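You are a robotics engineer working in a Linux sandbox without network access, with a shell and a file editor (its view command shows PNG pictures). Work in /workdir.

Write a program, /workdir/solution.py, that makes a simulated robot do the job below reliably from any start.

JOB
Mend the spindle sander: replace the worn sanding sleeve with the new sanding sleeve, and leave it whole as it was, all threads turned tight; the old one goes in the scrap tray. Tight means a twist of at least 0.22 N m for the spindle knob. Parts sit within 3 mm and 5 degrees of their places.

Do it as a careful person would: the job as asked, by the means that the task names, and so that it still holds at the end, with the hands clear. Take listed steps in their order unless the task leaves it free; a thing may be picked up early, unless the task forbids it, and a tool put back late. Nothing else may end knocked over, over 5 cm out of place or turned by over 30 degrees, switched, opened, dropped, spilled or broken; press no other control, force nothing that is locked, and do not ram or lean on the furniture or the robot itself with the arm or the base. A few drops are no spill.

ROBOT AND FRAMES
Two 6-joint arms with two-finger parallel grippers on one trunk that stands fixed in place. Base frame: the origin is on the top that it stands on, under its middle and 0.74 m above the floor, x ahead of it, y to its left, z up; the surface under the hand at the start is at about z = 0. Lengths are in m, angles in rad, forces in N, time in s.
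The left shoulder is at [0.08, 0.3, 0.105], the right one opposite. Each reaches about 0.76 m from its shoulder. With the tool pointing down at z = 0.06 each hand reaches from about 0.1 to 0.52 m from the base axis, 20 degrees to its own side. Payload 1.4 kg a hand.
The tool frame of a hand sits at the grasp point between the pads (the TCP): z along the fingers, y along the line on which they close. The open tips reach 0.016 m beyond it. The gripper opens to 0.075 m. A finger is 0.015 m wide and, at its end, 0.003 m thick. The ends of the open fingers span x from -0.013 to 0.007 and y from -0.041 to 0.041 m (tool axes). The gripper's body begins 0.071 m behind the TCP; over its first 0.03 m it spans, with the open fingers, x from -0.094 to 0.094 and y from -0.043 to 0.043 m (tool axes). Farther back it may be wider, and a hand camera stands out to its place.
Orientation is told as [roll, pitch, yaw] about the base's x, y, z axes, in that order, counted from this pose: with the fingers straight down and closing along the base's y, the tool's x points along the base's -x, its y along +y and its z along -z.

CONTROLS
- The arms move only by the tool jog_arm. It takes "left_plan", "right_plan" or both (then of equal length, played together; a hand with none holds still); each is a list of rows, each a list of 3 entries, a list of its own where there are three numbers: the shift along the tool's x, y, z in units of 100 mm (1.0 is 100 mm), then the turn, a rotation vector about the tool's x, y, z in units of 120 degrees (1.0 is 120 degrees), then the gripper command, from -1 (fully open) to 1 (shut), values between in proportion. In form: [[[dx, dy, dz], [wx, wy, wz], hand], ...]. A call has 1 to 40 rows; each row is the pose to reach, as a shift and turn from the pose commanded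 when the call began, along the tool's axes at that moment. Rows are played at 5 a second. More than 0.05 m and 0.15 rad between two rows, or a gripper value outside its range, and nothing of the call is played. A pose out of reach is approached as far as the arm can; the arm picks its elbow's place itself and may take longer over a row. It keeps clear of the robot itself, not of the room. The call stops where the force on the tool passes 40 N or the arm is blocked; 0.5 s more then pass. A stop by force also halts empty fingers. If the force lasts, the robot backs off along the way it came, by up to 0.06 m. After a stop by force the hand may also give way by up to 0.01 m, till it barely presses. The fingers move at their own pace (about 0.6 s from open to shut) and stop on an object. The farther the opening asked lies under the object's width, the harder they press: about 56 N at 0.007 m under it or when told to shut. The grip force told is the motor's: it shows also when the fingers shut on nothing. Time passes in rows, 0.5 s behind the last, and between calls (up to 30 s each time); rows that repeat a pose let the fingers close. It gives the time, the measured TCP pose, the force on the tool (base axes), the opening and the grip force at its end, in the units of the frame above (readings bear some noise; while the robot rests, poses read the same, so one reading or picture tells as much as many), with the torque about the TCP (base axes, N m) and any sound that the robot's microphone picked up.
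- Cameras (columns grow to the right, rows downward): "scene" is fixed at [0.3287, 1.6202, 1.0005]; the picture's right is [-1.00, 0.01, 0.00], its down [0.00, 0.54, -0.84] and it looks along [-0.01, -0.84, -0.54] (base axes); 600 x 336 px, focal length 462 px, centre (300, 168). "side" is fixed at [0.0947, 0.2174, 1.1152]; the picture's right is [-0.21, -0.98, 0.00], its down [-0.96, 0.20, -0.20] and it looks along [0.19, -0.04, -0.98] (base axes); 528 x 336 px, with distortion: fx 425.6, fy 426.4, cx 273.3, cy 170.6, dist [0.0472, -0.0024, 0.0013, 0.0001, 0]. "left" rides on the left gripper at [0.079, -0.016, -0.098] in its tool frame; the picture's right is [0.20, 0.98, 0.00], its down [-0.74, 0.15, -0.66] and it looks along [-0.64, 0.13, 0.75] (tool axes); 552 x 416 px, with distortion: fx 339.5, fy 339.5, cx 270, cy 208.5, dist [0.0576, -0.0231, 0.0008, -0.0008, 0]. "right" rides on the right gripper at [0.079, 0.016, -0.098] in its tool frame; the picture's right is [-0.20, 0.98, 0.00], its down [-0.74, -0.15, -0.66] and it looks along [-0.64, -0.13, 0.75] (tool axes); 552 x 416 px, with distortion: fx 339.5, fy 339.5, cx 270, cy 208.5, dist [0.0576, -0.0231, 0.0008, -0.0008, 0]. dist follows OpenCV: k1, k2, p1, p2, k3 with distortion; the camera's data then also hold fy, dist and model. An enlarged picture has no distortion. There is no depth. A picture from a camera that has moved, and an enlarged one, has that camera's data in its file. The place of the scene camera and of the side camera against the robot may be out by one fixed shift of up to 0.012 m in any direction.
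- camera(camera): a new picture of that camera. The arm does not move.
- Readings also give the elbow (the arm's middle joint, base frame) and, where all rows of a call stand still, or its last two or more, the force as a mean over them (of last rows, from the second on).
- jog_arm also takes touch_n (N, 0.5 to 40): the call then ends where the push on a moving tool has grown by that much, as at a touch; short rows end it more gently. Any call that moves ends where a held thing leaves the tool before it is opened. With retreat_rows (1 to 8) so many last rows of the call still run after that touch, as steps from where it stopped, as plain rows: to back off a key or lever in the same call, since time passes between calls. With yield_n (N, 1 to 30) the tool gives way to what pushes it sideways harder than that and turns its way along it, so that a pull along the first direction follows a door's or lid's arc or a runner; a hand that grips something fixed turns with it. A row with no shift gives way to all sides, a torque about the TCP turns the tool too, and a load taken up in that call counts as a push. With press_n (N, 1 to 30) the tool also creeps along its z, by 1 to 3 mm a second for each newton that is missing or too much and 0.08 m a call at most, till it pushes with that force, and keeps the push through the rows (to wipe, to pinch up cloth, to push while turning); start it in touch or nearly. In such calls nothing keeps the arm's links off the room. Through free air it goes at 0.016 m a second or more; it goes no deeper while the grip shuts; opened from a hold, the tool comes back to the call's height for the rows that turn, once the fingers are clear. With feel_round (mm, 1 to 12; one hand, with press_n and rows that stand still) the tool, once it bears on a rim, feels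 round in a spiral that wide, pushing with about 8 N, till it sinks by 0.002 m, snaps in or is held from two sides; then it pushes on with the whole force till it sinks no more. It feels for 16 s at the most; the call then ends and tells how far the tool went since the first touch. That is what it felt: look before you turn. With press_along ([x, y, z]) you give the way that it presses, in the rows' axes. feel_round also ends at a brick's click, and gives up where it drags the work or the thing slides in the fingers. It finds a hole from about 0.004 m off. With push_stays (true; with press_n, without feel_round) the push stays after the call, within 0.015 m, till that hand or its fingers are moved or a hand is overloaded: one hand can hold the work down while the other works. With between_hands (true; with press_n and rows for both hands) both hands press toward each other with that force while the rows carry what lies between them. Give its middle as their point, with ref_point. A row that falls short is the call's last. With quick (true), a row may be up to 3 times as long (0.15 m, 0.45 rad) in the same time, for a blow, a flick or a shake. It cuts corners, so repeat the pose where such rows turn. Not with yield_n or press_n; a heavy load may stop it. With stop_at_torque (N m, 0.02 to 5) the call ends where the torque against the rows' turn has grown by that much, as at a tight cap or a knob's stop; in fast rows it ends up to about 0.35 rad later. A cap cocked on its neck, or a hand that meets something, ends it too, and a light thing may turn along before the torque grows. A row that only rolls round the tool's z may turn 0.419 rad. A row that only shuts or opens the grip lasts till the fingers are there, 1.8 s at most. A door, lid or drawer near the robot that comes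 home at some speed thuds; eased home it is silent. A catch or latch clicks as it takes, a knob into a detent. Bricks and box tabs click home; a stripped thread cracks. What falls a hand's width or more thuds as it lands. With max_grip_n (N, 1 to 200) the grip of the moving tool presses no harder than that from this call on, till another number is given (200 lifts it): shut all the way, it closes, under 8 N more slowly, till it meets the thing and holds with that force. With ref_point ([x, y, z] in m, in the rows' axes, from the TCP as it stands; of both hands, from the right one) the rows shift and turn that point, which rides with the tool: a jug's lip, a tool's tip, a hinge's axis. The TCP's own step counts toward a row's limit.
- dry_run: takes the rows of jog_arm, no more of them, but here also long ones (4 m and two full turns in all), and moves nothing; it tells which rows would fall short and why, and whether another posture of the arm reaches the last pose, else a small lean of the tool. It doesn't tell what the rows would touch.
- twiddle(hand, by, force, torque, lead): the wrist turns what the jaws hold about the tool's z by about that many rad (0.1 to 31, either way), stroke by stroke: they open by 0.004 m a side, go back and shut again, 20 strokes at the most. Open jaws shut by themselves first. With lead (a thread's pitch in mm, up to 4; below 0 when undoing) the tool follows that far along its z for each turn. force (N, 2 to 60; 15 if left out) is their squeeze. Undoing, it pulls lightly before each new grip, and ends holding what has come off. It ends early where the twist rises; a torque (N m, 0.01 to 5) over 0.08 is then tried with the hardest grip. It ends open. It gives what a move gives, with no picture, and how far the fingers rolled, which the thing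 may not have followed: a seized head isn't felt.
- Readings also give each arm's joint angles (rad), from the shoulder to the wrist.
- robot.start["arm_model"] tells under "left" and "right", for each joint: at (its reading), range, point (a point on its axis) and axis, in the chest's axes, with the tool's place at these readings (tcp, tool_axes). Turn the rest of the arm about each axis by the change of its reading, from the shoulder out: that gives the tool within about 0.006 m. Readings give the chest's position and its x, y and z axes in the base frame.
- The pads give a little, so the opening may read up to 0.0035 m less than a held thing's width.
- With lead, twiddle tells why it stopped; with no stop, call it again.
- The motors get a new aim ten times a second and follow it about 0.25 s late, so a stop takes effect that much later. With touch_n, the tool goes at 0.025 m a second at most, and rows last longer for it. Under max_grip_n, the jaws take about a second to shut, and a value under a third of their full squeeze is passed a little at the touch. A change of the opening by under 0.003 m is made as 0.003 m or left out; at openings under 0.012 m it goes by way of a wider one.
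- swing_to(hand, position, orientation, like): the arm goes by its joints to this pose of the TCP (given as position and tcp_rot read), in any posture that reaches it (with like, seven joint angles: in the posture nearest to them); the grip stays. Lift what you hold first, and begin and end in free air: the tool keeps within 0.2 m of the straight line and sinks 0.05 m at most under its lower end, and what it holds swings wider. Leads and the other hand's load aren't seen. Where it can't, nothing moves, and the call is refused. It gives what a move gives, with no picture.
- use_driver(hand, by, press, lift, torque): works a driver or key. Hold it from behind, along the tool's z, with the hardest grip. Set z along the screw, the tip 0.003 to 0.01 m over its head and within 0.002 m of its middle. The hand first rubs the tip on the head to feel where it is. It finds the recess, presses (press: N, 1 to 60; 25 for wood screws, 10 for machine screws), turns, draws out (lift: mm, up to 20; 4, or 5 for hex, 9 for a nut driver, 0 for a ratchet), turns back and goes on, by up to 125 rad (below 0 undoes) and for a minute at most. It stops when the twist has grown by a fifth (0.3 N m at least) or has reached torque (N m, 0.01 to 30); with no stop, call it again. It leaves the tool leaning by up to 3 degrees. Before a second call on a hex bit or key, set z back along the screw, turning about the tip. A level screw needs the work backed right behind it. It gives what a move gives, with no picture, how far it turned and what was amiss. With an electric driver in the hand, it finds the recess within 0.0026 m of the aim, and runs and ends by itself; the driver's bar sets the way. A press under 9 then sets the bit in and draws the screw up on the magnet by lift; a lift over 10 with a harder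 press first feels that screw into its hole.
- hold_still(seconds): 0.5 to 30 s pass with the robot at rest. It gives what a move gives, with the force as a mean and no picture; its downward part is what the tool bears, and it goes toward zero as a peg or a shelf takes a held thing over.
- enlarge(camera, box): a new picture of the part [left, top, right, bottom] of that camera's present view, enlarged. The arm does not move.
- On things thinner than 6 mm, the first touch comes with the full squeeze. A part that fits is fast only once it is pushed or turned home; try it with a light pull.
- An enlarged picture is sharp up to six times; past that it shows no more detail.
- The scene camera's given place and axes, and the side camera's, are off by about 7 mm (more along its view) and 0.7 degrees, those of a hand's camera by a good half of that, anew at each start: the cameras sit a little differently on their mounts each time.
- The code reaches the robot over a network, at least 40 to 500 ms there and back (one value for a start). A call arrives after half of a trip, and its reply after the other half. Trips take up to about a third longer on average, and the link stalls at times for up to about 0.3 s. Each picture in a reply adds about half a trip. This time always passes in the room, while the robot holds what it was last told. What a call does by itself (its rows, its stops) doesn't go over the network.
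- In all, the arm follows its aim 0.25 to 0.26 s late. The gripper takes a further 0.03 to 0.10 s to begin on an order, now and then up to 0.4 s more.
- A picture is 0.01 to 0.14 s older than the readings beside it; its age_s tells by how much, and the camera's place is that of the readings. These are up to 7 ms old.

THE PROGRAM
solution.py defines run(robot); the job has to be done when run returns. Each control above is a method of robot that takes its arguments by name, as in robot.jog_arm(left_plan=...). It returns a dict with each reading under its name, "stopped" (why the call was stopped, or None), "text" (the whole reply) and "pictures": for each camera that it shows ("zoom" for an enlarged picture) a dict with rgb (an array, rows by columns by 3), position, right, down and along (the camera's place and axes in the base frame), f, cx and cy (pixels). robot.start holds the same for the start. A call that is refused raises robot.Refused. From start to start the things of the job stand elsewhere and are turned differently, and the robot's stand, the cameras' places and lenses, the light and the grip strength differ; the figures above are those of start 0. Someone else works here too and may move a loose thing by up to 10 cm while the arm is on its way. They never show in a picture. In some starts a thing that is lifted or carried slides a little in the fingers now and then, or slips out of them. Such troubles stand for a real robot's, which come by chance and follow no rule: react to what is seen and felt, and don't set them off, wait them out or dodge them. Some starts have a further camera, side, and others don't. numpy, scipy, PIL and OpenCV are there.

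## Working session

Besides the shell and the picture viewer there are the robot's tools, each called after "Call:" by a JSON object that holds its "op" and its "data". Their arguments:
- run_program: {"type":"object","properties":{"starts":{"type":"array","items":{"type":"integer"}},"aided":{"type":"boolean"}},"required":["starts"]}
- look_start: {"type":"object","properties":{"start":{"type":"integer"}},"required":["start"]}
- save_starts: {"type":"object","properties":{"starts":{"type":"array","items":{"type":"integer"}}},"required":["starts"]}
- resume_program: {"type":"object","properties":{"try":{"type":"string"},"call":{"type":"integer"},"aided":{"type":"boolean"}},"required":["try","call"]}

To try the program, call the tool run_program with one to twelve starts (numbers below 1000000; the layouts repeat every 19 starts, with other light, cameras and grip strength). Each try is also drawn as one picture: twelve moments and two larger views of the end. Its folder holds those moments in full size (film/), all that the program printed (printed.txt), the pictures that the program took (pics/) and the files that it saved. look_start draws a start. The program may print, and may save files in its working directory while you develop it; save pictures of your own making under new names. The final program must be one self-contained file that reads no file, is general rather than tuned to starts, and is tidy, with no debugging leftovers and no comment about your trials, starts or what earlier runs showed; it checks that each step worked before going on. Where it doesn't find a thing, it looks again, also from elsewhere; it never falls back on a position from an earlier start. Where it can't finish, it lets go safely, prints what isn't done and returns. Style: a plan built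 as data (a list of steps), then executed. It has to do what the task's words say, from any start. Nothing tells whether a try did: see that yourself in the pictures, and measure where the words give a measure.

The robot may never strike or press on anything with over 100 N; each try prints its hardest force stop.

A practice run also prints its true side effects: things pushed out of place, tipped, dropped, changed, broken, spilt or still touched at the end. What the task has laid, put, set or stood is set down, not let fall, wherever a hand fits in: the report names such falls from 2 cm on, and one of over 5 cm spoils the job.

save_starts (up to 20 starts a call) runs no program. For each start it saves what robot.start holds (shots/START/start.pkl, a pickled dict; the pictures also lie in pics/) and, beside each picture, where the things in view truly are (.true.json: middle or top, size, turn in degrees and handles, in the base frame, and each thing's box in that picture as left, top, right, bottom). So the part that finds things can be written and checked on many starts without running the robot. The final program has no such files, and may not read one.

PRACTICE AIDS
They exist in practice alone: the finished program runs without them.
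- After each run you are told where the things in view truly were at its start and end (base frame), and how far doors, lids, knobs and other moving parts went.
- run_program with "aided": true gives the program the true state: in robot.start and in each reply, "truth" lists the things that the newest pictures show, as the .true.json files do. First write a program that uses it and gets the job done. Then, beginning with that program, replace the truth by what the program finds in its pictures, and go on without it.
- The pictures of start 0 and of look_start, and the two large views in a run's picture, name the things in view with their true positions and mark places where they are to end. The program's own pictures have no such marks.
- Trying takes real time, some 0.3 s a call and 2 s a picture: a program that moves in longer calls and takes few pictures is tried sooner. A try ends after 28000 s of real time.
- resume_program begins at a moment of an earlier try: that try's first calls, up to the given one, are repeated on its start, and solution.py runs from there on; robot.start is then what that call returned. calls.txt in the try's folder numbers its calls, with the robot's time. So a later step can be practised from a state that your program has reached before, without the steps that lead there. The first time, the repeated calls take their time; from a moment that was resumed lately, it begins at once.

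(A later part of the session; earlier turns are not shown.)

```bash
cd /workdir; cat src/p3_things.py
```

```text
# ------------------------------------------------------------------------------ things

PLATE_TOP, PLATE_HALF = 0.014, (0.0659, 0.1359)
DRUM_TOP, ROD_TOP = 0.059, 0.073
TRAY_FLOOR, TRAY_RIM, TRAY_HALF = 0.004, 0.04, (0.0825, 0.0675)
PITCH = 0.00125


def plate_edges(eye):
    """The red ring, green label, screws and rim of the sander's plate, round the spindle's foot."""
    top = PLATE_TOP * Z
    label = np.array([[-0.038, 0.05, 0], [-0.012, 0.05, 0], [-0.012, 0.12, 0], [-0.038, 0.12, 0]]) + top
    groups = [circle_edges(top, 0.042, 72, RED)]
    groups += [line_edges(label[i], label[(i + 1) % 4], outward, count, GREEN)
               for i, (outward, count) in enumerate([(-Y, 6), (X, 14), (Y, 6), (-X, 14)])]
    groups += [circle_edges(top + [x, y, 0], 0.0048, 12, LIGHT)
               for x, y in product((-0.0541, 0.0541), (-0.1243, 0.1243))]
    for outward, along in ((X, Y), (-X, Y), (Y, X), (-Y, X)):
        out, length = (abs(axis[:2] @ PLATE_HALF) for axis in (outward, along))
        rims = [(out, PLATE_TOP), (out + 0.0041, 0.0064), (out + 0.0041, 0.001)]
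        out, z = max(rims, key=lambda rim: (rim[0] - eye @ outward) / (eye[2] - rim[1]))
        middle = out * outward + z * Z
        groups.append(line_edges(middle - length * along, middle + length * along, outward,
                                 round(length * 300), GREY))
    return joined(groups)


class Thing:
    """Something to find. Its frame lies in the middle of its foot, z up its axis.

    Its look tells how it stands out. Its tint bounds the logarithms of red over green, of blue over
    green, and of green over the picture's usual green; pure is the share of its face that must keep to them.
    """
    step = 0.004            # of the search grid
    enough = 0.5            # the share of its edges that must show
    pose = None             # where it was last seen

    def __init__(self, name, look, tint, pure):
        self.name, self.look, self.tint, self.pure = name, look, tint, pure
        self.body = self.solid(48)

    def edges(self, eye):
        return self.body.outline(eye, self.look + 0.4 * ANY)

    def rests(self):
        """The ways it can lie on a level top, with its middle over the origin, each in all its turns."""
        return [[Pose()]]

    def tinted(self, view, fit):
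        """The fit, or none of it where the colours are wrong. With a perfect outline, any brightness will do."""
        edges = self.body.outline(view.eye(fit.pose), self.look)
        inside = [edges.points - depth * edges.outward for depth in (0.001, 0.003, 0.006)]
        tones = view.tones(fit.pose.place(np.concatenate(inside)))
        red, green, blue = tones[np.isfinite(tones[:, 0])].T
        tints, (low, high) = np.c_[red - green, blue - green, green - view.light], np.transpose(self.tint)
        right = np.all(((low < tints) & (tints < high))[:, :2 if fit.share > 0.8 else 3], axis=1)
        return fit if right.sum() > self.pure * max(len(right), 30) else fit._replace(share=0)

    def fit(self, view, pose, spread):
        """Fits it to the picture; the spread tells how far each of its six freedoms may be out."""
        pixels = max(spread[:3]) / view.pixel_size(pose.p)
        reaches = [reach for reach in (20, 13, 8, 5) if reach < 2 * pixels] + [3, 3]
        return view.snap(self.edges, pose, spread, reaches)

    def refine(self, view, pose):
        """Slides and turns it on its support till it fits. What lies aslant is freer, so its fit counts less."""
        rise, lean, weight = (0.002, 0.01, 1) if abs(pose.R[2, 2]) > 0.99 else (0.004, 0.13, 0.9)
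        fit = self.tinted(view, self.fit(view, pose, [self.step, self.step, rise, lean, lean, 0.15]))
        return fit._replace(share=weight * fit.share)

    def scores(self, view, rest, places, step):
        """How much each of some places close together looks as if it lay there."""
        middle = rest + places.mean(0)
        eye, pixel = view.eye(middle), view.pixel_size(middle.p)
        return (view.edge_scores(thinned(self.edges(eye), 48), rest, places, round(0.6 * step / pixel))
                + view.colour_scores(thinned(self.body.outline(eye, self.look), 20), rest, places, 0.6 * step) / 2)

    def candidates(self, view, rests, places, step):
        """Its likeliest poses, the best first."""
        patches = np.rint(3 * unit(places - view.pose.p)) @ [1, 10, 100]
        scores = np.zeros((len(rests), len(places)))
        for (row, rest), patch in product(enumerate(rests), set(patches)):
            scores[row, patches == patch] = self.scores(view, rest, places[patches == patch], step)
        while np.any(scores > 0):
            row, column = np.unravel_index(np.argmax(scores), scores.shape)
            yield rests[row] + places[column]
            near = apart(places, places[column]) < 3 * step
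            scores[:, near] -= 0.03
            scores[row, near] = -1

    def search(self, view, middle, half, level):
        """The best fit anywhere in a square; level gives the height of the support at a place, or NaN."""
        step = max(self.step, 2.5 * view.pixel_size(middle))
        places = middle * FLAT + grid((half + step / 2, half + step / 2, 0), step)
        places[:, 2] = level(places)
        places = places[np.all(abs(view.pixels(places) - view.size / 2) < view.size * 0.6, axis=1)]
        return best_fit(self.refine(view, pose) for i, rests in enumerate(self.rests())
                        for pose in islice(self.candidates(view, rests, places, step), 4 if i else 8))


class Sander(Thing):
    """Sought by the red ring on its plate."""
    radius, enough = 0.042, 0.45

    def solid(self, count):
        return Solid((ring(self.radius, count), PLATE_TOP - 0.001, PLATE_TOP))

    def edges(self, eye):
        return plate_edges(eye)

    def scores(self, view, rest, places, step):
        return view.colour_scores(circle_edges(PLATE_TOP * Z, self.radius, 24, RED), rest, places, 0.6 * step)

    def refine(self, view, pose):
        plate = Solid((oblong(PLATE_HALF, 48), 0, PLATE_TOP))
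        best = max((rest + pose.p for rest in swept(Pose(), pi, 0.05)), key=lambda pose: view.colour_scores(
            plate.outline(view.eye(pose), GREY), pose, np.zeros((1, 3)), 0.008)[0])
        return best_fit(self.tinted(view, self.fit(view, best @ end, [0.02, 0.02, 0.01, 0.06, 0.06, 0.1]))
                        for end in swept(Pose(), 2 * pi, pi))


class Tray(Thing):
    radius, step, enough = 0.1, 0.012, 0.4

    def solid(self, count):
        return Solid((oblong(TRAY_HALF, 2 * count), 0, TRAY_RIM))

    def rests(self):
        return [swept(Pose(), pi)]


class Part(Thing):
    """A part of the spindle. Its foot meets the spindle at the height mouth and goes down to seat.

    Each of its holds is a height over its foot, a tilt of the tool, how far beyond the TCP it is gripped
    and perhaps a roll of the tool. Its tilts are those at which it may come to lie.
    """
    grips_round = 24        # how many ways round its axis it offers the same grip
    reversible = True       # whether its two ends are alike
    steepest = pi           # the greatest tilt of the tool with which it is put on the spindle
    upset = False           # whether it may have tipped over
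    fallen = False          # whether it came to its place by slipping out of the fingers

    def fit(self, view, pose, spread):
        """Tries all turns and shifts within the spread first, as shadows would lead a fit from afar astray."""
        shifts, rated = grid(spread[:3], 0.00099), []
        for change in grid(spread[3:], 0.12):
            start = pose.turned(change, self.middle(pose))
            scores = view.edge_scores(self.edges(view.eye(start)), start, shifts)
            start += shifts[np.argmax(scores - 0.04 * norm(shifts / spread[:3], axis=1))]
            fit = view.snap(self.edges, start, np.minimum(spread, np.repeat([0.002, 0.06], 3)), (4, 3, 3))
            rated.append((fit.share + fit.count / 200 - 0.1 * norm(change[:2] / spread[3:5]), fit))
        return max(rated, key=lambda pair: pair[0])[1]

    def lying(self):
        """How it can lie other than upright."""
        poses = [Pose(R=turn(tilt * Y)) for tilt in self.tilts]
        return [pose + -(self.middle(pose) * FLAT + self.span(pose)[0] * Z) for pose in poses]

    def rests(self):
        standing = swept(Pose(), 2 * pi / self.grips_round)
        return [standing] + [swept(rest, 2 * pi) for rest in self.lying() if self.upset]

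    def alike(self, pose):
        """Its other frames, which leave it just where it is."""
        ends = [pose] + [pose @ Pose(self.height * Z, DOWN)] * self.reversible
        return [end @ Pose(R=turn(2 * pi * i / self.grips_round * Z)) for end in ends for i in range(self.grips_round)]

    def middle(self, pose):
        return pose.place(self.height / 2 * Z)

    def span(self, pose):
        """The heights of its lowest and highest points."""
        heights = pose.place(self.body.points)[:, 2]
        return heights.min(), heights.max()

    def grip(self, height, tilt, bite, roll=0):
        """The tool's pose, in the part's frame, when it grips the part."""
        axes = tool_axes(0, tilt) @ turn(roll * Z)
        return Pose(height * Z - bite * axes[:, 2], axes)


class Sleeve(Part):
    radius, bore, height = 0.022, 0.0193, 0.0506
    mouth, seat = DRUM_TOP, 0.008
    width, force, enough = 0.0416, 15, 0.6
    holds = [*product((0.034, 0.052), (0, 0.2, 0.4, -0.3, 0.6, -0.5), [0]), (0.036, 0.9, 0), (0.036, -0.75, 0),
             (height / 2, pi / 2, 0)]
    tilts = [pi / 2]

    def solid(self, count):
        return Solid((ring(self.radius, count), 0, self.height))

    def edges(self, eye):
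        end = self.height * Z * (eye[2] > self.height / 2)
        rim = circle_edges(end, self.radius, 48, LIGHT)
        rim = chosen(rim, dot(rim.outward, eye - rim.points) > 0)
        opening = [rim, circle_edges(end, self.bore, 48, -LIGHT)] * (not 0 < eye[2] < self.height)
        return joined([self.body.outline(eye, ANY)] + opening)


class Washer(Part):
    radius, bore, height = 0.0234, 0.0044, 0.0042
    mouth, seat = ROD_TOP, DRUM_TOP
    width, force, enough = 0.045, 35, 0.57
    holds = [*product([0], (0, 0.2, -0.2, 0.4), [0.013]), *product([0.002], (-0.4, -0.7, 0.7, -1.0, 1.0), [0.013])]
    tilts, steepest = [0.25, 0.55, 0.85, 1.15, 1.42], 0.6

    def solid(self, count):
        return Solid((ring(self.radius, max(count, 20)), 0, self.height))

    def edges(self, eye):
        face = self.height * Z * (eye[2] > 0)
        rim = circle_edges(face, self.radius, 48, ANY)
        rim = chosen(rim, dot(rim.outward, eye - rim.points) > 0)
        return joined([self.body.outline(eye, ANY), rim, circle_edges(face, self.bore, 20, ANY)])

    def scores(self, view, rest, places, step):
        """Not where it would be seen edge on, as it then looks like any straight line."""
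        return super().scores(view, rest, places, step) * (abs(unit(view.pose.p - places) @ rest.R[:, 2]) > 0.35)

    def refine(self, view, pose):
        fit = super().refine(view, pose)
        return fit if abs(unit(view.eye(fit.pose))[2]) > 0.3 else fit._replace(share=0)


class Knob(Part):
    radius, hub, neck, height = 0.02, 0.009, 0.0164, 0.0265
    mouth, seat, tight = ROD_TOP, 0.07, 0.063
    width, force, enough = 0.031, 30, 0.5
    holds = [*product([0.022], (0, 0.2, 0.4, -0.3), [0]),
             *product([0.0215], (0.8, -0.8, 0.7, -0.7, -pi / 2, pi / 2, pi - 0.8, 0.8 - pi, pi), [0.007]),
             *product([height / 2], [pi / 2], [0.004], (pi / 2, -pi / 2))]
    tilts, steepest = [pi / 2, 1.12, pi], 0.17
    grips_round, reversible = 4, False

    def solid(self, count):
        star = ring(lambda angle: 0.0165 - 0.0032 * np.cos(4 * angle), max(count, 16))
        return Solid((star, self.neck, self.height), (ring(self.hub, count * 2 // 3), 0, self.neck))
```

```bash
cd /workdir; cat src/p4_arm.py; cat src/p6_plan.py
```

```text
# ------------------------------------------------------------------------------ arms

OPEN = 0.075
TIPS_CLEAR, LOAD_CLEAR = 0.104, 0.086       # heights for travelling over the spindle
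CONTACT = 0.0045                            # a hand that stays this far above its aim bears on something

# The outline of an open finger, and the corners of the palm and of the hand camera, in the tool frame.
FINGER = np.array([[-94, 64, -57], [-48.23, 39.6, -34.19], [-16.41, 37.47, 0.91], [-3.84, 37.45, 14.83],
                   [6.32, 37.47, 14.87], [7.12, 40.04, 15.31], [7.16, 44.91, -12.22], [7.16, 63.65, -56.97]]) / 1000
PALM = np.array(list(product((-0.04, 0.004), (-0.09, 0, 0.09), [-0.06])))
CAMERA = np.array(list(product((0.07, 0.1), (-0.03, 0.03), (-0.088, -0.11))))


class Trouble(Exception):
    """Something went otherwise than planned."""


def fingers(opening):
    finger = FINGER + (opening - OPEN) / 2 * Y
    return finger, finger * [1, -1, 1]


def finger_edges(eye):
    return joined([line_edges(a, b, side * unit(np.cross(b - a, a - eye)), count, -LIGHT)
                   for side, corners in zip((1, -1), fingers(OPEN))
                   for a, b, count in zip(corners[1:], corners[2:], (10, 10, 5, 2, 12, 10))])


def hand_points(opening):
    """Points on the hand camera and round the inner and outer faces of the fingers."""
    inner = np.linspace(FINGER[:-1], FINGER[1:], 4).reshape(-1, 3)
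    outer = inner * (X + Z) + np.interp(inner[:, 2:], FINGER[:4:-1, 2], FINGER[:4:-1, 1]) * Y
    finger = np.r_[inner, outer] + (opening - OPEN) / 2 * Y
    return np.r_[CAMERA, finger, finger * [1, -1, 1]]


def lifted(pose, part=None, hold=None):
    """The tool's pose, raised till the hand, and a part that it holds so, pass over everything."""
    lowest = pose.place(hand_points(OPEN))[:, 2].min()
    if part is None:
        return pose + max(TIPS_CLEAR - lowest, 0) * Z
    return pose + max(LOAD_CLEAR - min(lowest, part.span(pose @ hold)[0]), 0) * Z


def drawn_back(pose):
    """The tool's pose, so far back along the fingers that the hand camera sees what they would grip."""
    return pose @ Pose(-min(0.07, (lifted(pose).p - pose.p)[2]) * Z)


class Arm:
    """One arm, commanded in true poses: what the readings miss is learnt from the hand camera."""
    JOINTS = [0, 1, 3, 4, 5, 6]
    # The errors are six joint offsets, a shift of the foot and the sag of four joints.
    USUAL = np.r_[np.zeros(9), 0.035, 0, 0.07, 0.04]
    SPREAD = np.r_[0.05, np.full(5, 0.035), 0.02, 0.02, 0.01, 0.04, 0.03, 0.06, 0.04]

    def __init__(self, robot, name):
        self.robot, self.name = robot, name
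        model, chest = robot.start["arm_model"][name], np.array(robot.start["chest position"])
        self.zero, self.limits, points, axes = (np.array(model[key])[self.JOINTS]
                                                for key in ("at", "range", "point", "axis"))
        self.points, self.axes = points + chest, unit(axes)
        self.tool = Pose(model["tcp"] + chest, squared_up(np.transpose(model["tool_axes"])))
        self.errors, self.trim, self.sightings = np.zeros(13), np.zeros(6), []
        self.grip, self.load, self.hold = -1.0, None, Pose()
        self.note(robot.start)
        self.aim = self.joints
        view = View(robot.start["pictures"][name])
        seen = view.snap(finger_edges, self.read(self.joints), [0.004] * 3 + [0.005] * 3,
                         (30, 20, 12, 6, 3), view.pose.p)
        self.mount = seen.pose.inverse() @ view.pose

    # Kinematics

    def chain(self, joints):
        """The tool's pose as the robot reckons it, with the joints' axes and a point on each."""
        link, axes, points = Pose(), [], []
        for axis, point, R in zip(self.axes, self.points, turn(self.axes * (joints - self.zero)[:, None])):
            axes.append(link.R @ axis)
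            points.append(link.place(point))
            link = link @ Pose(point - R @ point, R)
        return link @ self.tool, np.array(axes), np.array(points)

    def read(self, joints):
        return self.chain(joints)[0]

    def modelled(self, joints, errors):
        tool, axes, points = self.chain(joints)
        errors = errors + self.USUAL
        levers = dot(axes, np.cross(Z, tool.place(-0.12 * Z) - points))
        return self.read(joints + errors[:6] + levers * np.r_[0, errors[9:], 0]) + errors[6:9]

    def true(self, joints):
        return self.modelled(joints, self.errors).nudged(self.trim)

    def solve(self, pose, joints, forward=None, margin=0.04):
        """From a guess, the joint angles that come nearest to a pose, above all to its position."""
        low, high = self.limits.T + [[margin], [-margin]]
        joints, weights = np.clip(joints, low, high), np.repeat([1, 0.03], 3)
        for _ in range(15):
            tool, axes, points = self.chain(joints)
            J = np.c_[np.cross(axes, tool.p - points), axes] * weights
            miss = (forward or self.true)(joints).change_to(pose) * weights
            step = lsq_linear(J.T, miss, np.clip([low - joints, high - joints], -0.4, 0.4), "bvls").x
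            joints = joints + step
            if norm(step) < 2e-4:
                break
        return joints

    def posture(self, pose):
        swing, roll = bearing(pose.p - self.foot) * self.axes[0, 2], self.roll(pose) * self.axes[-1, 2]
        return self.solve(pose, np.array([swing, 0.3, 1.6, 1.2, pi / 2, roll]))

    def meets(self, joints, pose, lean=0.15):
        miss = self.true(joints).change_to(pose)
        return norm(miss[:3]) < 0.003 and norm(miss[3:]) < lean

    def reaches(self, *poses):
        """Whether it can go through these poses, the last one exactly, with room to spare round its own body."""
        stops = [self.aim]
        for pose in poses:
            stops.append(self.posture(pose))
            if not self.meets(stops[-1], pose, 0.01 if pose is poses[-1] else 0.06):
                return False
        stops += [np.clip(stops[-1] + [0, 0, 0.02, -0.02, 0, roll], *self.limits.T * 0.98) for roll in (-0.14, 0.14)]
        path = np.concatenate([np.linspace(a, b, 7)[1:] for a, b in zip(stops, stops[1:])])
        return "fall short" not in self.robot.dry_run(**self.rows(path))["text"]

    def roll(self, pose):
        """How far the hand is turned from facing away from the arm's foot."""
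        return wrap(bearing(np.cross(pose.R[:, 1], Z)) - bearing(pose.p - self.foot))

    def facing(self, point, roll=0.0, tilt=0.0):
        return Pose(point, tool_axes(bearing(point - self.foot) + roll, tilt))

    @property
    def foot(self):
        return (self.points[0] + self.errors[6:9]) * FLAT

    @property
    def pose(self):
        return self.true(self.joints)

    @property
    def aimed(self):
        return self.true(self.aim)

    # Sensing

    def note(self, reply):
        angles, position, rotation, self.opening = (
            reply[f"{self.name}_{key}"] for key in ("joint angles", "position", "tcp_rot", "gripper_width"))
        pose = Pose(position, Rotation.from_euler("xyz", rotation).as_matrix() @ DOWN)
        self.joints = self.solve(pose, np.array(angles)[self.JOINTS], self.read, -0.1)

    def view(self):
        view = View(self.robot.camera(camera=self.name)["pictures"][self.name]).seen_from(self.pose @ self.mount)
        for outline in (*fingers(self.opening), PALM):
            view.blank(self.pose.place(outline))
        return view

    def twist(self):
        """The torque about the upright that the hand bears at rest."""
        return self.robot.hold_still(seconds=0.5)[f"{self.name}_torque"][2]

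    def learn(self, pose):
        """Takes in where the tool has been seen to be."""
        def misses(errors):
            return np.concatenate([self.modelled(joints, errors).change_to(seen) / np.repeat([0.002, 0.008], 3)
                                   for joints, seen in self.sightings])

        if all(norm(self.joints - joints) > 0.15 for joints, _ in self.sightings):
            self.sightings.append((self.joints, pose))
            self.errors = robust_fit(misses, self.errors, self.SPREAD, 1, 30 if len(self.sightings) < 4 else 3)
        self.trim = self.modelled(self.joints, self.errors).change_to(pose)

    # Moving

    def rows(self, path):
        steps = (self.read(self.aim).inverse() @ self.read(joints) for joints in path)
        return {f"{self.name}_plan": [[list(step.p * 10), list(turn_of(step.R) / (2 * pi / 3)), self.grip]
                                      for step in steps]}

    def play(self, path, **options):
        """Goes through these joint angles; tells whether a limit among the options ended that."""
        for first in range(0, len(path), 40):
            part = path[first:first + 40]
            reply = self.robot.jog_arm(**self.rows(part), **options)
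            self.note(reply)
            stop = reply["stopped"]
            self.aim = self.joints if stop else part[-1]
            if self.load and (self.opening < self.load.width / 3 or "left the tool" in str(stop)):
                self.load.pose, self.load.fallen = (self.pose @ self.hold).at_height(0), True
                name, self.load, self.hold = self.load.name, None, Pose()
                raise Trouble(f"the {name} slipped out of the fingers")
            if stop and "stop_at_torque" not in options:
                raise Trouble(stop)
            if stop:
                return True
        return False

    def follow(self, poses, **options):
        path = [self.aim]
        for pose in poses:
            path.append(self.solve(pose, path[-1]))
            if not self.meets(path[-1], pose):
                raise Trouble(f"the {self.name} arm does not reach")
        return self.play(path[1:], **options)

    def move(self, pose, step=0.02):
        """In a straight line."""
        start = self.aimed
        change = start.change_to(pose)
        count = int(max(norm(change[:3]) / step, norm(change[3:]) / 0.13)) + 1
        self.follow([start.nudged(change * (i + 1) / count) for i in range(count)])

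    def spin(self, angle, centre, rise=0.0, **options):
        """About the upright through a centre."""
        start, count = self.aimed, int(abs(angle) / 0.13) + 1
        return self.follow([start.turned(share * angle * Z, centre) + share * rise * Z
                            for share in np.arange(1, count + 1) / count], **options)

    def aloft(self, pose):
        return lifted(pose, self.load, self.hold)

    def rise(self):
        top = self.aloft(self.aimed)
        if top.p[2] > self.aimed.p[2] + 0.004:
            self.move(top, 0.012)

    def travel(self, pose):
        """Rises and goes by the joints to hover over a pose."""
        self.rise()
        start, end = self.aim, self.posture(self.aloft(pose))
        poses = [self.true(joints) for joints in np.linspace(start, end, 11)]
        changes = np.array([a.change_to(b) for a, b in zip(poses, poses[1:])])
        count = int(10 * max(norm(changes[:, :3], axis=1).max() / 0.025, norm(changes[:, 3:], axis=1).max() / 0.12))
        path = np.linspace(start, end, count + 2)[1:]
        self.play([self.solve(self.aloft(self.true(joints)), joints) for joints in path])

    def miss(self, pose):
        """How far the held part's foot, or else the TCP, is from where it would be in that pose."""
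        return (pose @ self.hold).p - (self.pose @ self.hold).p

    def settle(self, pose, tolerance=0.0006):
        """Goes to a pose nearby and makes up for the joints' softness and friction."""
        self.move(pose)
        for _ in range(5):
            if norm(self.miss(pose)) < tolerance:
                break
            self.move(self.aimed + 0.8 * self.miss(pose))

    def lower(self, pose, step=0.008):
        """Goes down to a pose or till something bears the hand; gives the height still left."""
        slack = (self.pose.p - self.aimed.p)[2].clip(-0.001, 0.001)
        for _ in range(40):
            miss = self.miss(pose)
            if miss[2] > -0.0008 or (self.pose.p - self.aimed.p)[2] - slack > CONTACT:
                break
            self.move(self.aimed + np.maximum(miss, [-1, -1, -step]) * [0.6, 0.6, 1], 0.004)
        return -self.miss(pose)[2]

    def ease(self, press=0.001):
        """Bears only lightly on what is under it."""
        self.move(self.aimed.at_height(self.pose.p[2] - press))

    def open(self, opening=OPEN):
        self.load, self.hold, self.grip = None, Pose(), 1 - 2 * min(opening, OPEN) / OPEN
        if abs(self.opening - opening) > 0.003:
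            self.play([self.aim] * 3)

    def close_on(self, part):
        self.grip = 1.0
        self.play([self.aim] * 3, max_grip_n=part.force)
        if abs(self.opening - part.width) > 0.004:
            self.open(self.opening + 0.02)
            raise Trouble(f"the fingers missed the {part.name}")
        hold = self.pose.inverse() @ part.pose
        self.load, self.hold = part, hold + -part.middle(hold) * Y


# ------------------------------------------------------------------------------ the plan

ATTEMPTS = (0, 0, -0.8, 0.8, 0, -0.4, 0.4, 0)      # the roll of the wrist in each attempt at a step


def steps(job):
    """Each step is its name, its action and the things that it acts on."""
    return [
        ("find the sander", job.locate, job.sander),
        ("calibrate the hands on its plate", job.calibrate),
        ("find the scrap tray", job.locate, job.tray),
        ("find the new sleeve", job.locate, job.new),
        ("unscrew the knob", job.unscrew, job.knob),
        ("lay the knob aside", job.lay_aside, job.knob),
        ("lay the washer aside", job.lay_aside, job.washer),
        ("put the worn sleeve in the scrap tray", job.scrap, job.worn, job.tray),
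        ("put the new sleeve on the drum", job.mount, job.new),
        ("put the washer back", job.mount, job.washer),
        ("put the knob back", job.mount, job.knob),
        ("tighten the knob", job.tighten, job.knob),
        ("take the hands away", job.park),
    ]


def succeeds(job, name, action, *things):
    for attempt, roll in enumerate(ATTEMPTS):
        job.roll = roll
        try:
            if attempt:
                job.recover(things)
            action(*things)
            return True
        except (Trouble, job.robot.Refused) as trouble:
            print(f"{name}: {trouble}")
    return False


def run(robot):
    job = Job(robot)
    plan = steps(job)
    while plan and succeeds(job, *plan[0]):
        print("Done:", plan.pop(0)[0])
    if plan:
        succeeds(job, "let go", job.recover, [])
        print("Not done:", "; ".join(step[0] for step in plan))
```

```bash
cd /workdir; sed -n 1,260p src/p5_job.py
```

```text
# ------------------------------------------------------------------------------ the job

LOOK_HEIGHT = 0.145
GAP = 0.026                 # by which the open fingers are wider than a part
SNUG, TIGHT = 0.4, 0.65     # N m; the second is well over what is asked for, as the wrist's friction is in it
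SPOTS = np.array(list(product((-0.033, 0.033), (-0.1, 0.1), [PLATE_TOP])))      # for parts, on the plate
TRIES = np.r_[np.zeros((2, 3)), ring(0.0012, 4), ring(0.0022, 6)]               # to find a hole


class Job:
    def __init__(self, robot):
        self.robot = robot
        self.arms = [Arm(robot, name) for name in ("left", "right")]
        self.sander = Sander("sander", RED, ((0.3, 3), (-0.5, 0.2), (-4, 4)), 0.25)
        self.tray = Tray("scrap tray", YELLOW, ((-0.05, 0.45), (-3, -0.5), (-4, 4)), 0.15)
        self.new = Sleeve("new sleeve", RED, ((0.33, 3), (-0.8, 0.1), (-4, 4)), 0.3)
        self.worn = Sleeve("worn sleeve", -LIGHT, ((-0.08, 0.33), (-0.5, 0.12), (-4, -0.2)), 0.6)
        self.washer = Washer("washer", GREY, ((-0.13, 0.16), (-0.22, 0.15), (-1.1, 4)), 0.6)
        self.knob = Knob("knob", -LIGHT, ((-0.18, 0.22), (-0.35, 0.18), (-4, -0.5)), 0.7)
        self.parts = [self.new, self.worn, self.washer, self.knob]
        self.roll = 0.0     # of the wrist, for taking and laying things

    # What is where

    @property
    def spindle(self):
        return self.sander.pose.p

    @property
    def worker(self):
        return self.nearest_arm(self.spindle)

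    def nearest_arm(self, place):
        return min(self.arms, key=lambda arm: apart(arm.foot, place))

    def on_spindle(self, place):
        return self.sander.pose is not None and apart(place, self.spindle) < 0.01

    def within(self, thing, half, places):
        if thing.pose is None:
            return np.zeros(len(places), bool)
        return np.all(abs(thing.pose.inverse().place(places)[:, :2]) < half, axis=1)

    def in_tray(self, part):
        return self.within(self.tray, TRAY_HALF, part.middle(part.pose)[None])[0]

    def level(self, places):
        """The height of what would bear a part at these places."""
        return np.select([self.within(self.sander, PLATE_HALF, places), self.within(self.tray, TRAY_HALF, places)],
                         [PLATE_TOP, TRAY_FLOOR])

    def heights(self, places, around):
        """How high things stand at these places, apart from those at the point gripped."""
        rim = (self.within(self.tray, np.add(TRAY_HALF, 0.005), places)
               & ~self.within(self.tray, np.add(TRAY_HALF, -0.009), places))
        plate = self.within(self.sander, np.add(PLATE_HALF, 0.005), places)
        heights = np.select([rim, plate], [TRAY_RIM, PLATE_TOP], self.level(places))
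        posts = [(self.spindle, 0.019, DRUM_TOP), (self.spindle, 0.004, ROD_TOP)]
        posts += [(part.middle(part.pose), part.radius, part.span(part.pose)[1]) for part in self.parts if part.pose]
        for middle, radius, top in posts:
            if apart(middle, around) > 0.01:
                heights = np.maximum(heights, (top + 0.006) * (apart(places, middle) < radius + 0.006))
        return heights

    def free_spots(self, part, arm):
        """Spots on the plate that no other part is on, the handiest for that arm first."""
        others = [other.middle(other.pose) for other in self.parts if other is not part and other.pose]
        spots = [spot for spot in self.sander.pose.place(SPOTS) if all(apart(spot, at) > 0.055 for at in others)]
        return [Pose(spot) for spot in sorted(spots, key=lambda spot: apart(spot, arm.foot))]

    def tray_spots(self):
        spots = np.array([(0, 0, 0), *product((-0.035, 0.035), (-0.02, 0.02), [0])])
        return [Pose(spot).at_height(TRAY_FLOOR) for spot in self.tray.pose.place(spots)]

    # Looking

    def look(self, arm):
        """A picture from the hand; where it shows the plate, that corrects the arm's pose."""
        view = arm.view()
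        if arm.sightings:
            close = len(arm.sightings) > 2
            spread = [0.002] * 3 + [0.007] * 3 if close else [0.008] * 3 + [0.03] * 3
            fit = view.snap(plate_edges, self.sander.pose, spread, (13, 9, 6, 4, 3)[close:], arm.pose.p)
            if fit.count >= 80:
                arm.learn(self.sander.pose @ fit.pose.inverse() @ arm.pose)
        return view.seen_from(arm.pose @ arm.mount)

    def sight_gap(self, eye, places):
        """How near to the spindle's axis the lines of sight to these places pass."""
        shares = [np.maximum(z - places[..., 2:], 0) / (eye - places)[..., 2:] for z in (0, 0.035, DRUM_TOP, ROD_TOP)]
        return apart(places + np.array(shares) * (eye - places), self.spindle).min(0)

    def search(self, thing, view, middle, half):
        def level(places):
            """Leaves out places under the arms or beyond their reach, and those that the spindle hides."""
            heights = self.level(places)
            hidden = self.sight_gap(view.pose.p, places + heights[:, None] * Z) < 0.015
            reach = np.min([apart(places, arm.foot) for arm in self.arms], axis=0)
            return np.where(hidden | (reach < 0.075) | (reach > 0.6), np.nan, heights)

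        return thing.search(view, middle, half, level if thing in self.parts else lambda places: 0)

    def fit_on_spindle(self, part, view):
        low = min(part.seat, Knob.tight)
        spread = [0.001, 0.001, (part.mouth - low) / 2 + 0.002, 0.005, 0.005, 3.4 / part.grips_round]
        return part.tinted(view, part.fit(view, Pose(self.spindle + (low + part.mouth) / 2 * Z), spread))

    def sees(self, thing, view, place, half=0.16):
        """Whether the thing shows near a place. If so, its pose is noted."""
        fits = []
        if thing.pose and apart(thing.pose.p, place) < 0.02:
            fits.append(thing.refine(view, thing.pose))
        if thing in self.parts and apart(place, self.spindle) < half:
            fits.append(self.fit_on_spindle(thing, view))
        if best_fit(fits).share < 0.7 and (half > 0.01 or not self.on_spindle(place)):
            fits.append(self.search(thing, view, place, half))
        fit = best_fit(fits)
        if fit.share >= thing.enough:
            thing.pose = fit.pose
        return fit.share >= thing.enough

    def viewpoints(self, arm, place, radius):
        """Ever new poses from which the hand camera sees a thing this big ahead of the fingers, the best first."""
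        def cost(pose):
            x, y, z = (pose @ arm.mount).inverse().place(place)
            return norm([x / 2, y + 0.42 * z - 0.8 * radius]) / max(z, 0.01) + z

        toward, taken = bearing(place - arm.foot), [arm.pose]
        poses = [arm.facing(arm.foot + distance * heading(toward + aside) + LOOK_HEIGHT * Z, roll, tilt)
                 for distance, aside, roll, tilt in product((0.15, 0.2, 0.25, 0.3), (0, 0.35, -0.35),
                                                            (0, 0.7, -0.7, 1.4, -1.4), (0, 0.25, 0.5))]
        for pose in sorted(poses, key=cost)[:60]:
            new = all(pose.angle_to(old) > 0.5 or apart(pose.p, old.p) > 0.1 for old in taken)
            if new and pose.p[0] > 0.1 and arm.reaches(pose):
                taken.append(pose)
                yield pose

    def hints(self, thing):
        """Where to look, and how often: where it was, where the fixed cameras see it, and then all over."""
        if thing.pose:
            yield thing.pose.p, 5
        self.park()
        views = [View(self.robot.camera(camera=name)["pictures"][name])
                 for name in self.robot.start["pictures"] if name not in ("left", "right")]
        fits = [self.search(thing, view, 0.3 * X, 0.7) for view in views]
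        yield from ((fit.pose.p, 2) for fit in sorted(fits, key=lambda fit: -fit.share) if fit.share > 0.2)
        for arm in self.arms:
            inward = -np.sign(arm.foot[1])
            for angle, distance in ((0.9, 0.3), (1, 0.14), (0.3, 0.36), (0, 0.16), (-0.4, 0.3), (-1, 0.2)):
                yield arm.foot + distance * heading(inward * angle), 1

    def sights(self, thing, place, half, looks):
        """Whether the nearer hand sees the thing round a place in one of so many looks."""
        arm = self.nearest_arm(place)
        self.park(but=arm)
        for pose in islice(self.viewpoints(arm, place, thing.radius), looks):
            arm.travel(pose)
            if self.sees(thing, self.look(arm), place, half):
                return True
        return False

    def locate(self, thing):
        """Finds a thing with a hand camera, and makes sure of it from another side."""
        for place, looks in self.hints(thing):
            if self.sights(thing, place, 0.16, looks) and self.sights(thing, thing.pose.p, 0.05, 3):
                return
        raise Trouble(f"the {thing.name} is nowhere to be seen")

    def meet_plate(self, arm):
        """A hand's first sight of the plate. That of the nearer hand fixes the frame for all the rest."""
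        fit = self.search(self.sander, arm.view(), self.spindle, 0.12)
        if fit.count >= 80 and fit.share >= self.sander.enough:
            if not any(other.sightings for other in self.arms):
                self.sander.pose = fit.pose.upright().at_height(0)
            seen = min((fit.pose @ end for end in swept(Pose(), 2 * pi, pi)), key=self.sander.pose.angle_to)
            arm.learn(self.sander.pose @ seen.inverse() @ arm.pose)

    def calibrate(self):
        """Lets each hand look at the plate from several sides."""
        for arm in sorted(self.arms, key=lambda arm: apart(arm.foot, self.spindle)):
            away = unit(self.spindle - arm.foot)
            distance = min(apart(self.spindle, arm.foot) - 0.02, 0.32)
            for back, roll, tilt in ((0.04, 0, 0), (0, -0.6, 0), (0.05, 0, 0.3), (0, 0.6, 0)):
                self.go(arm, arm.facing(arm.foot + (distance - back) * away + LOOK_HEIGHT * Z, roll, tilt))
                (self.look if arm.sightings else self.meet_plate)(arm)
            if len(arm.sightings) < 3:
                raise Trouble(f"the {arm.name} hand does not see the plate well enough")
        for part, z in ((self.worn, Sleeve.seat), (self.washer, Washer.seat), (self.knob, Knob.tight)):
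            part.pose = self.sander.pose.at_height(z)

    # Handling

    def park(self, but=None):
        for arm in self.arms:
            pose = arm.facing(arm.foot + 0.18 * heading(0.4 * np.sign(arm.foot[1])) + 0.155 * Z)
            if arm is not but and norm(arm.pose.p - pose.p) > 0.03:
                arm.travel(pose)

    def go(self, arm, pose):
        self.park(but=arm)
        arm.travel(pose)

    def handiest(self, arm, part, poses, grip, roll):
        """Of the part's poses at which the arm has room to grip it so and to lift it, the one nearest that roll."""
        for pose in sorted(poses, key=lambda pose: abs(arm.roll(pose @ grip) - roll)):
            tool = pose @ grip
            if tool.R[2, 2] > -0.5 or abs(tool.R[2, 1]) > 0.13 or abs(arm.roll(tool)) > 2.2:
                continue
            back = drawn_back(tool)
            hand = np.concatenate([at.place(hand_points(part.width + GAP)) for at in (tool, back)])
            sunk = max(self.level(part.middle(pose)[None])[0] - part.span(pose)[0], 0)
            if np.any(hand[:, 2] + sunk < self.heights(hand, part.middle(pose)) - 0.005):
                continue
            if arm.reaches(lifted(back), back, lifted(tool, part, grip.inverse()), tool):
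                return pose
        return None

    def target(self, arm, part, places, grip):
        """The pose to give a part at the first of these places that the arm can bring it to."""
        for place in places:
            if self.on_spindle(place.p) and -grip.R[2, 2] < np.cos(part.steepest):
                continue
            roll = self.roll
            if part is self.knob and self.on_spindle(place.p):
                roll = pi / 2       # leaves a half turn for the thread
            elif abs(place.R[2, 2]) < 0.5:
                roll = pi * (grip.R[2, 0] < 0)      # its top toward the arm, which can then stand it up
            elif place.R[2, 2] < 0:
                roll = 0.33         # lets the arm take it from the side and lay it over
            poses = [place.turned(yaw * Z, part.middle(place)) for yaw in np.arange(24) * pi / 12]
            pose = self.handiest(arm, part, poses, grip, roll)
            if pose:
                return pose
        return None

    def destination(self, arm, places):
        """The same for the part in the hand, which has to go somewhere."""
        pose = self.target(arm, arm.load, places, arm.hold.inverse())
        if pose is None:
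            raise Trouble(f"the {arm.name} arm finds no place for the {arm.load.name}")
        return pose

    def plan(self, part, arms, places):
        """An arm, the part's frame and the grip in it to take it by, and its pose at one of the places."""
        for arm in sorted(arms, key=lambda arm: max(apart(arm.foot, pose.p) for pose in [part.pose] + places[:1])):
            self.park(but=arm)
            for hold in part.holds:
                grip = part.grip(*hold)
                start = self.handiest(arm, part, part.alike(part.pose), grip, self.roll)
                end = start and self.target(arm, part, places, grip)
                if end:
                    return arm, start, grip, end
        return None

    def confirm(self, arm, part, pose, near):
        """The part's frame nearest to a pose, as the hand sees it now."""
        if self.sees(part, self.look(arm), part.middle(pose), near):
            part.pose = min(part.alike(part.pose), key=pose.angle_to)
            if part.pose.angle_to(pose) < 0.5:
                return part.pose
```

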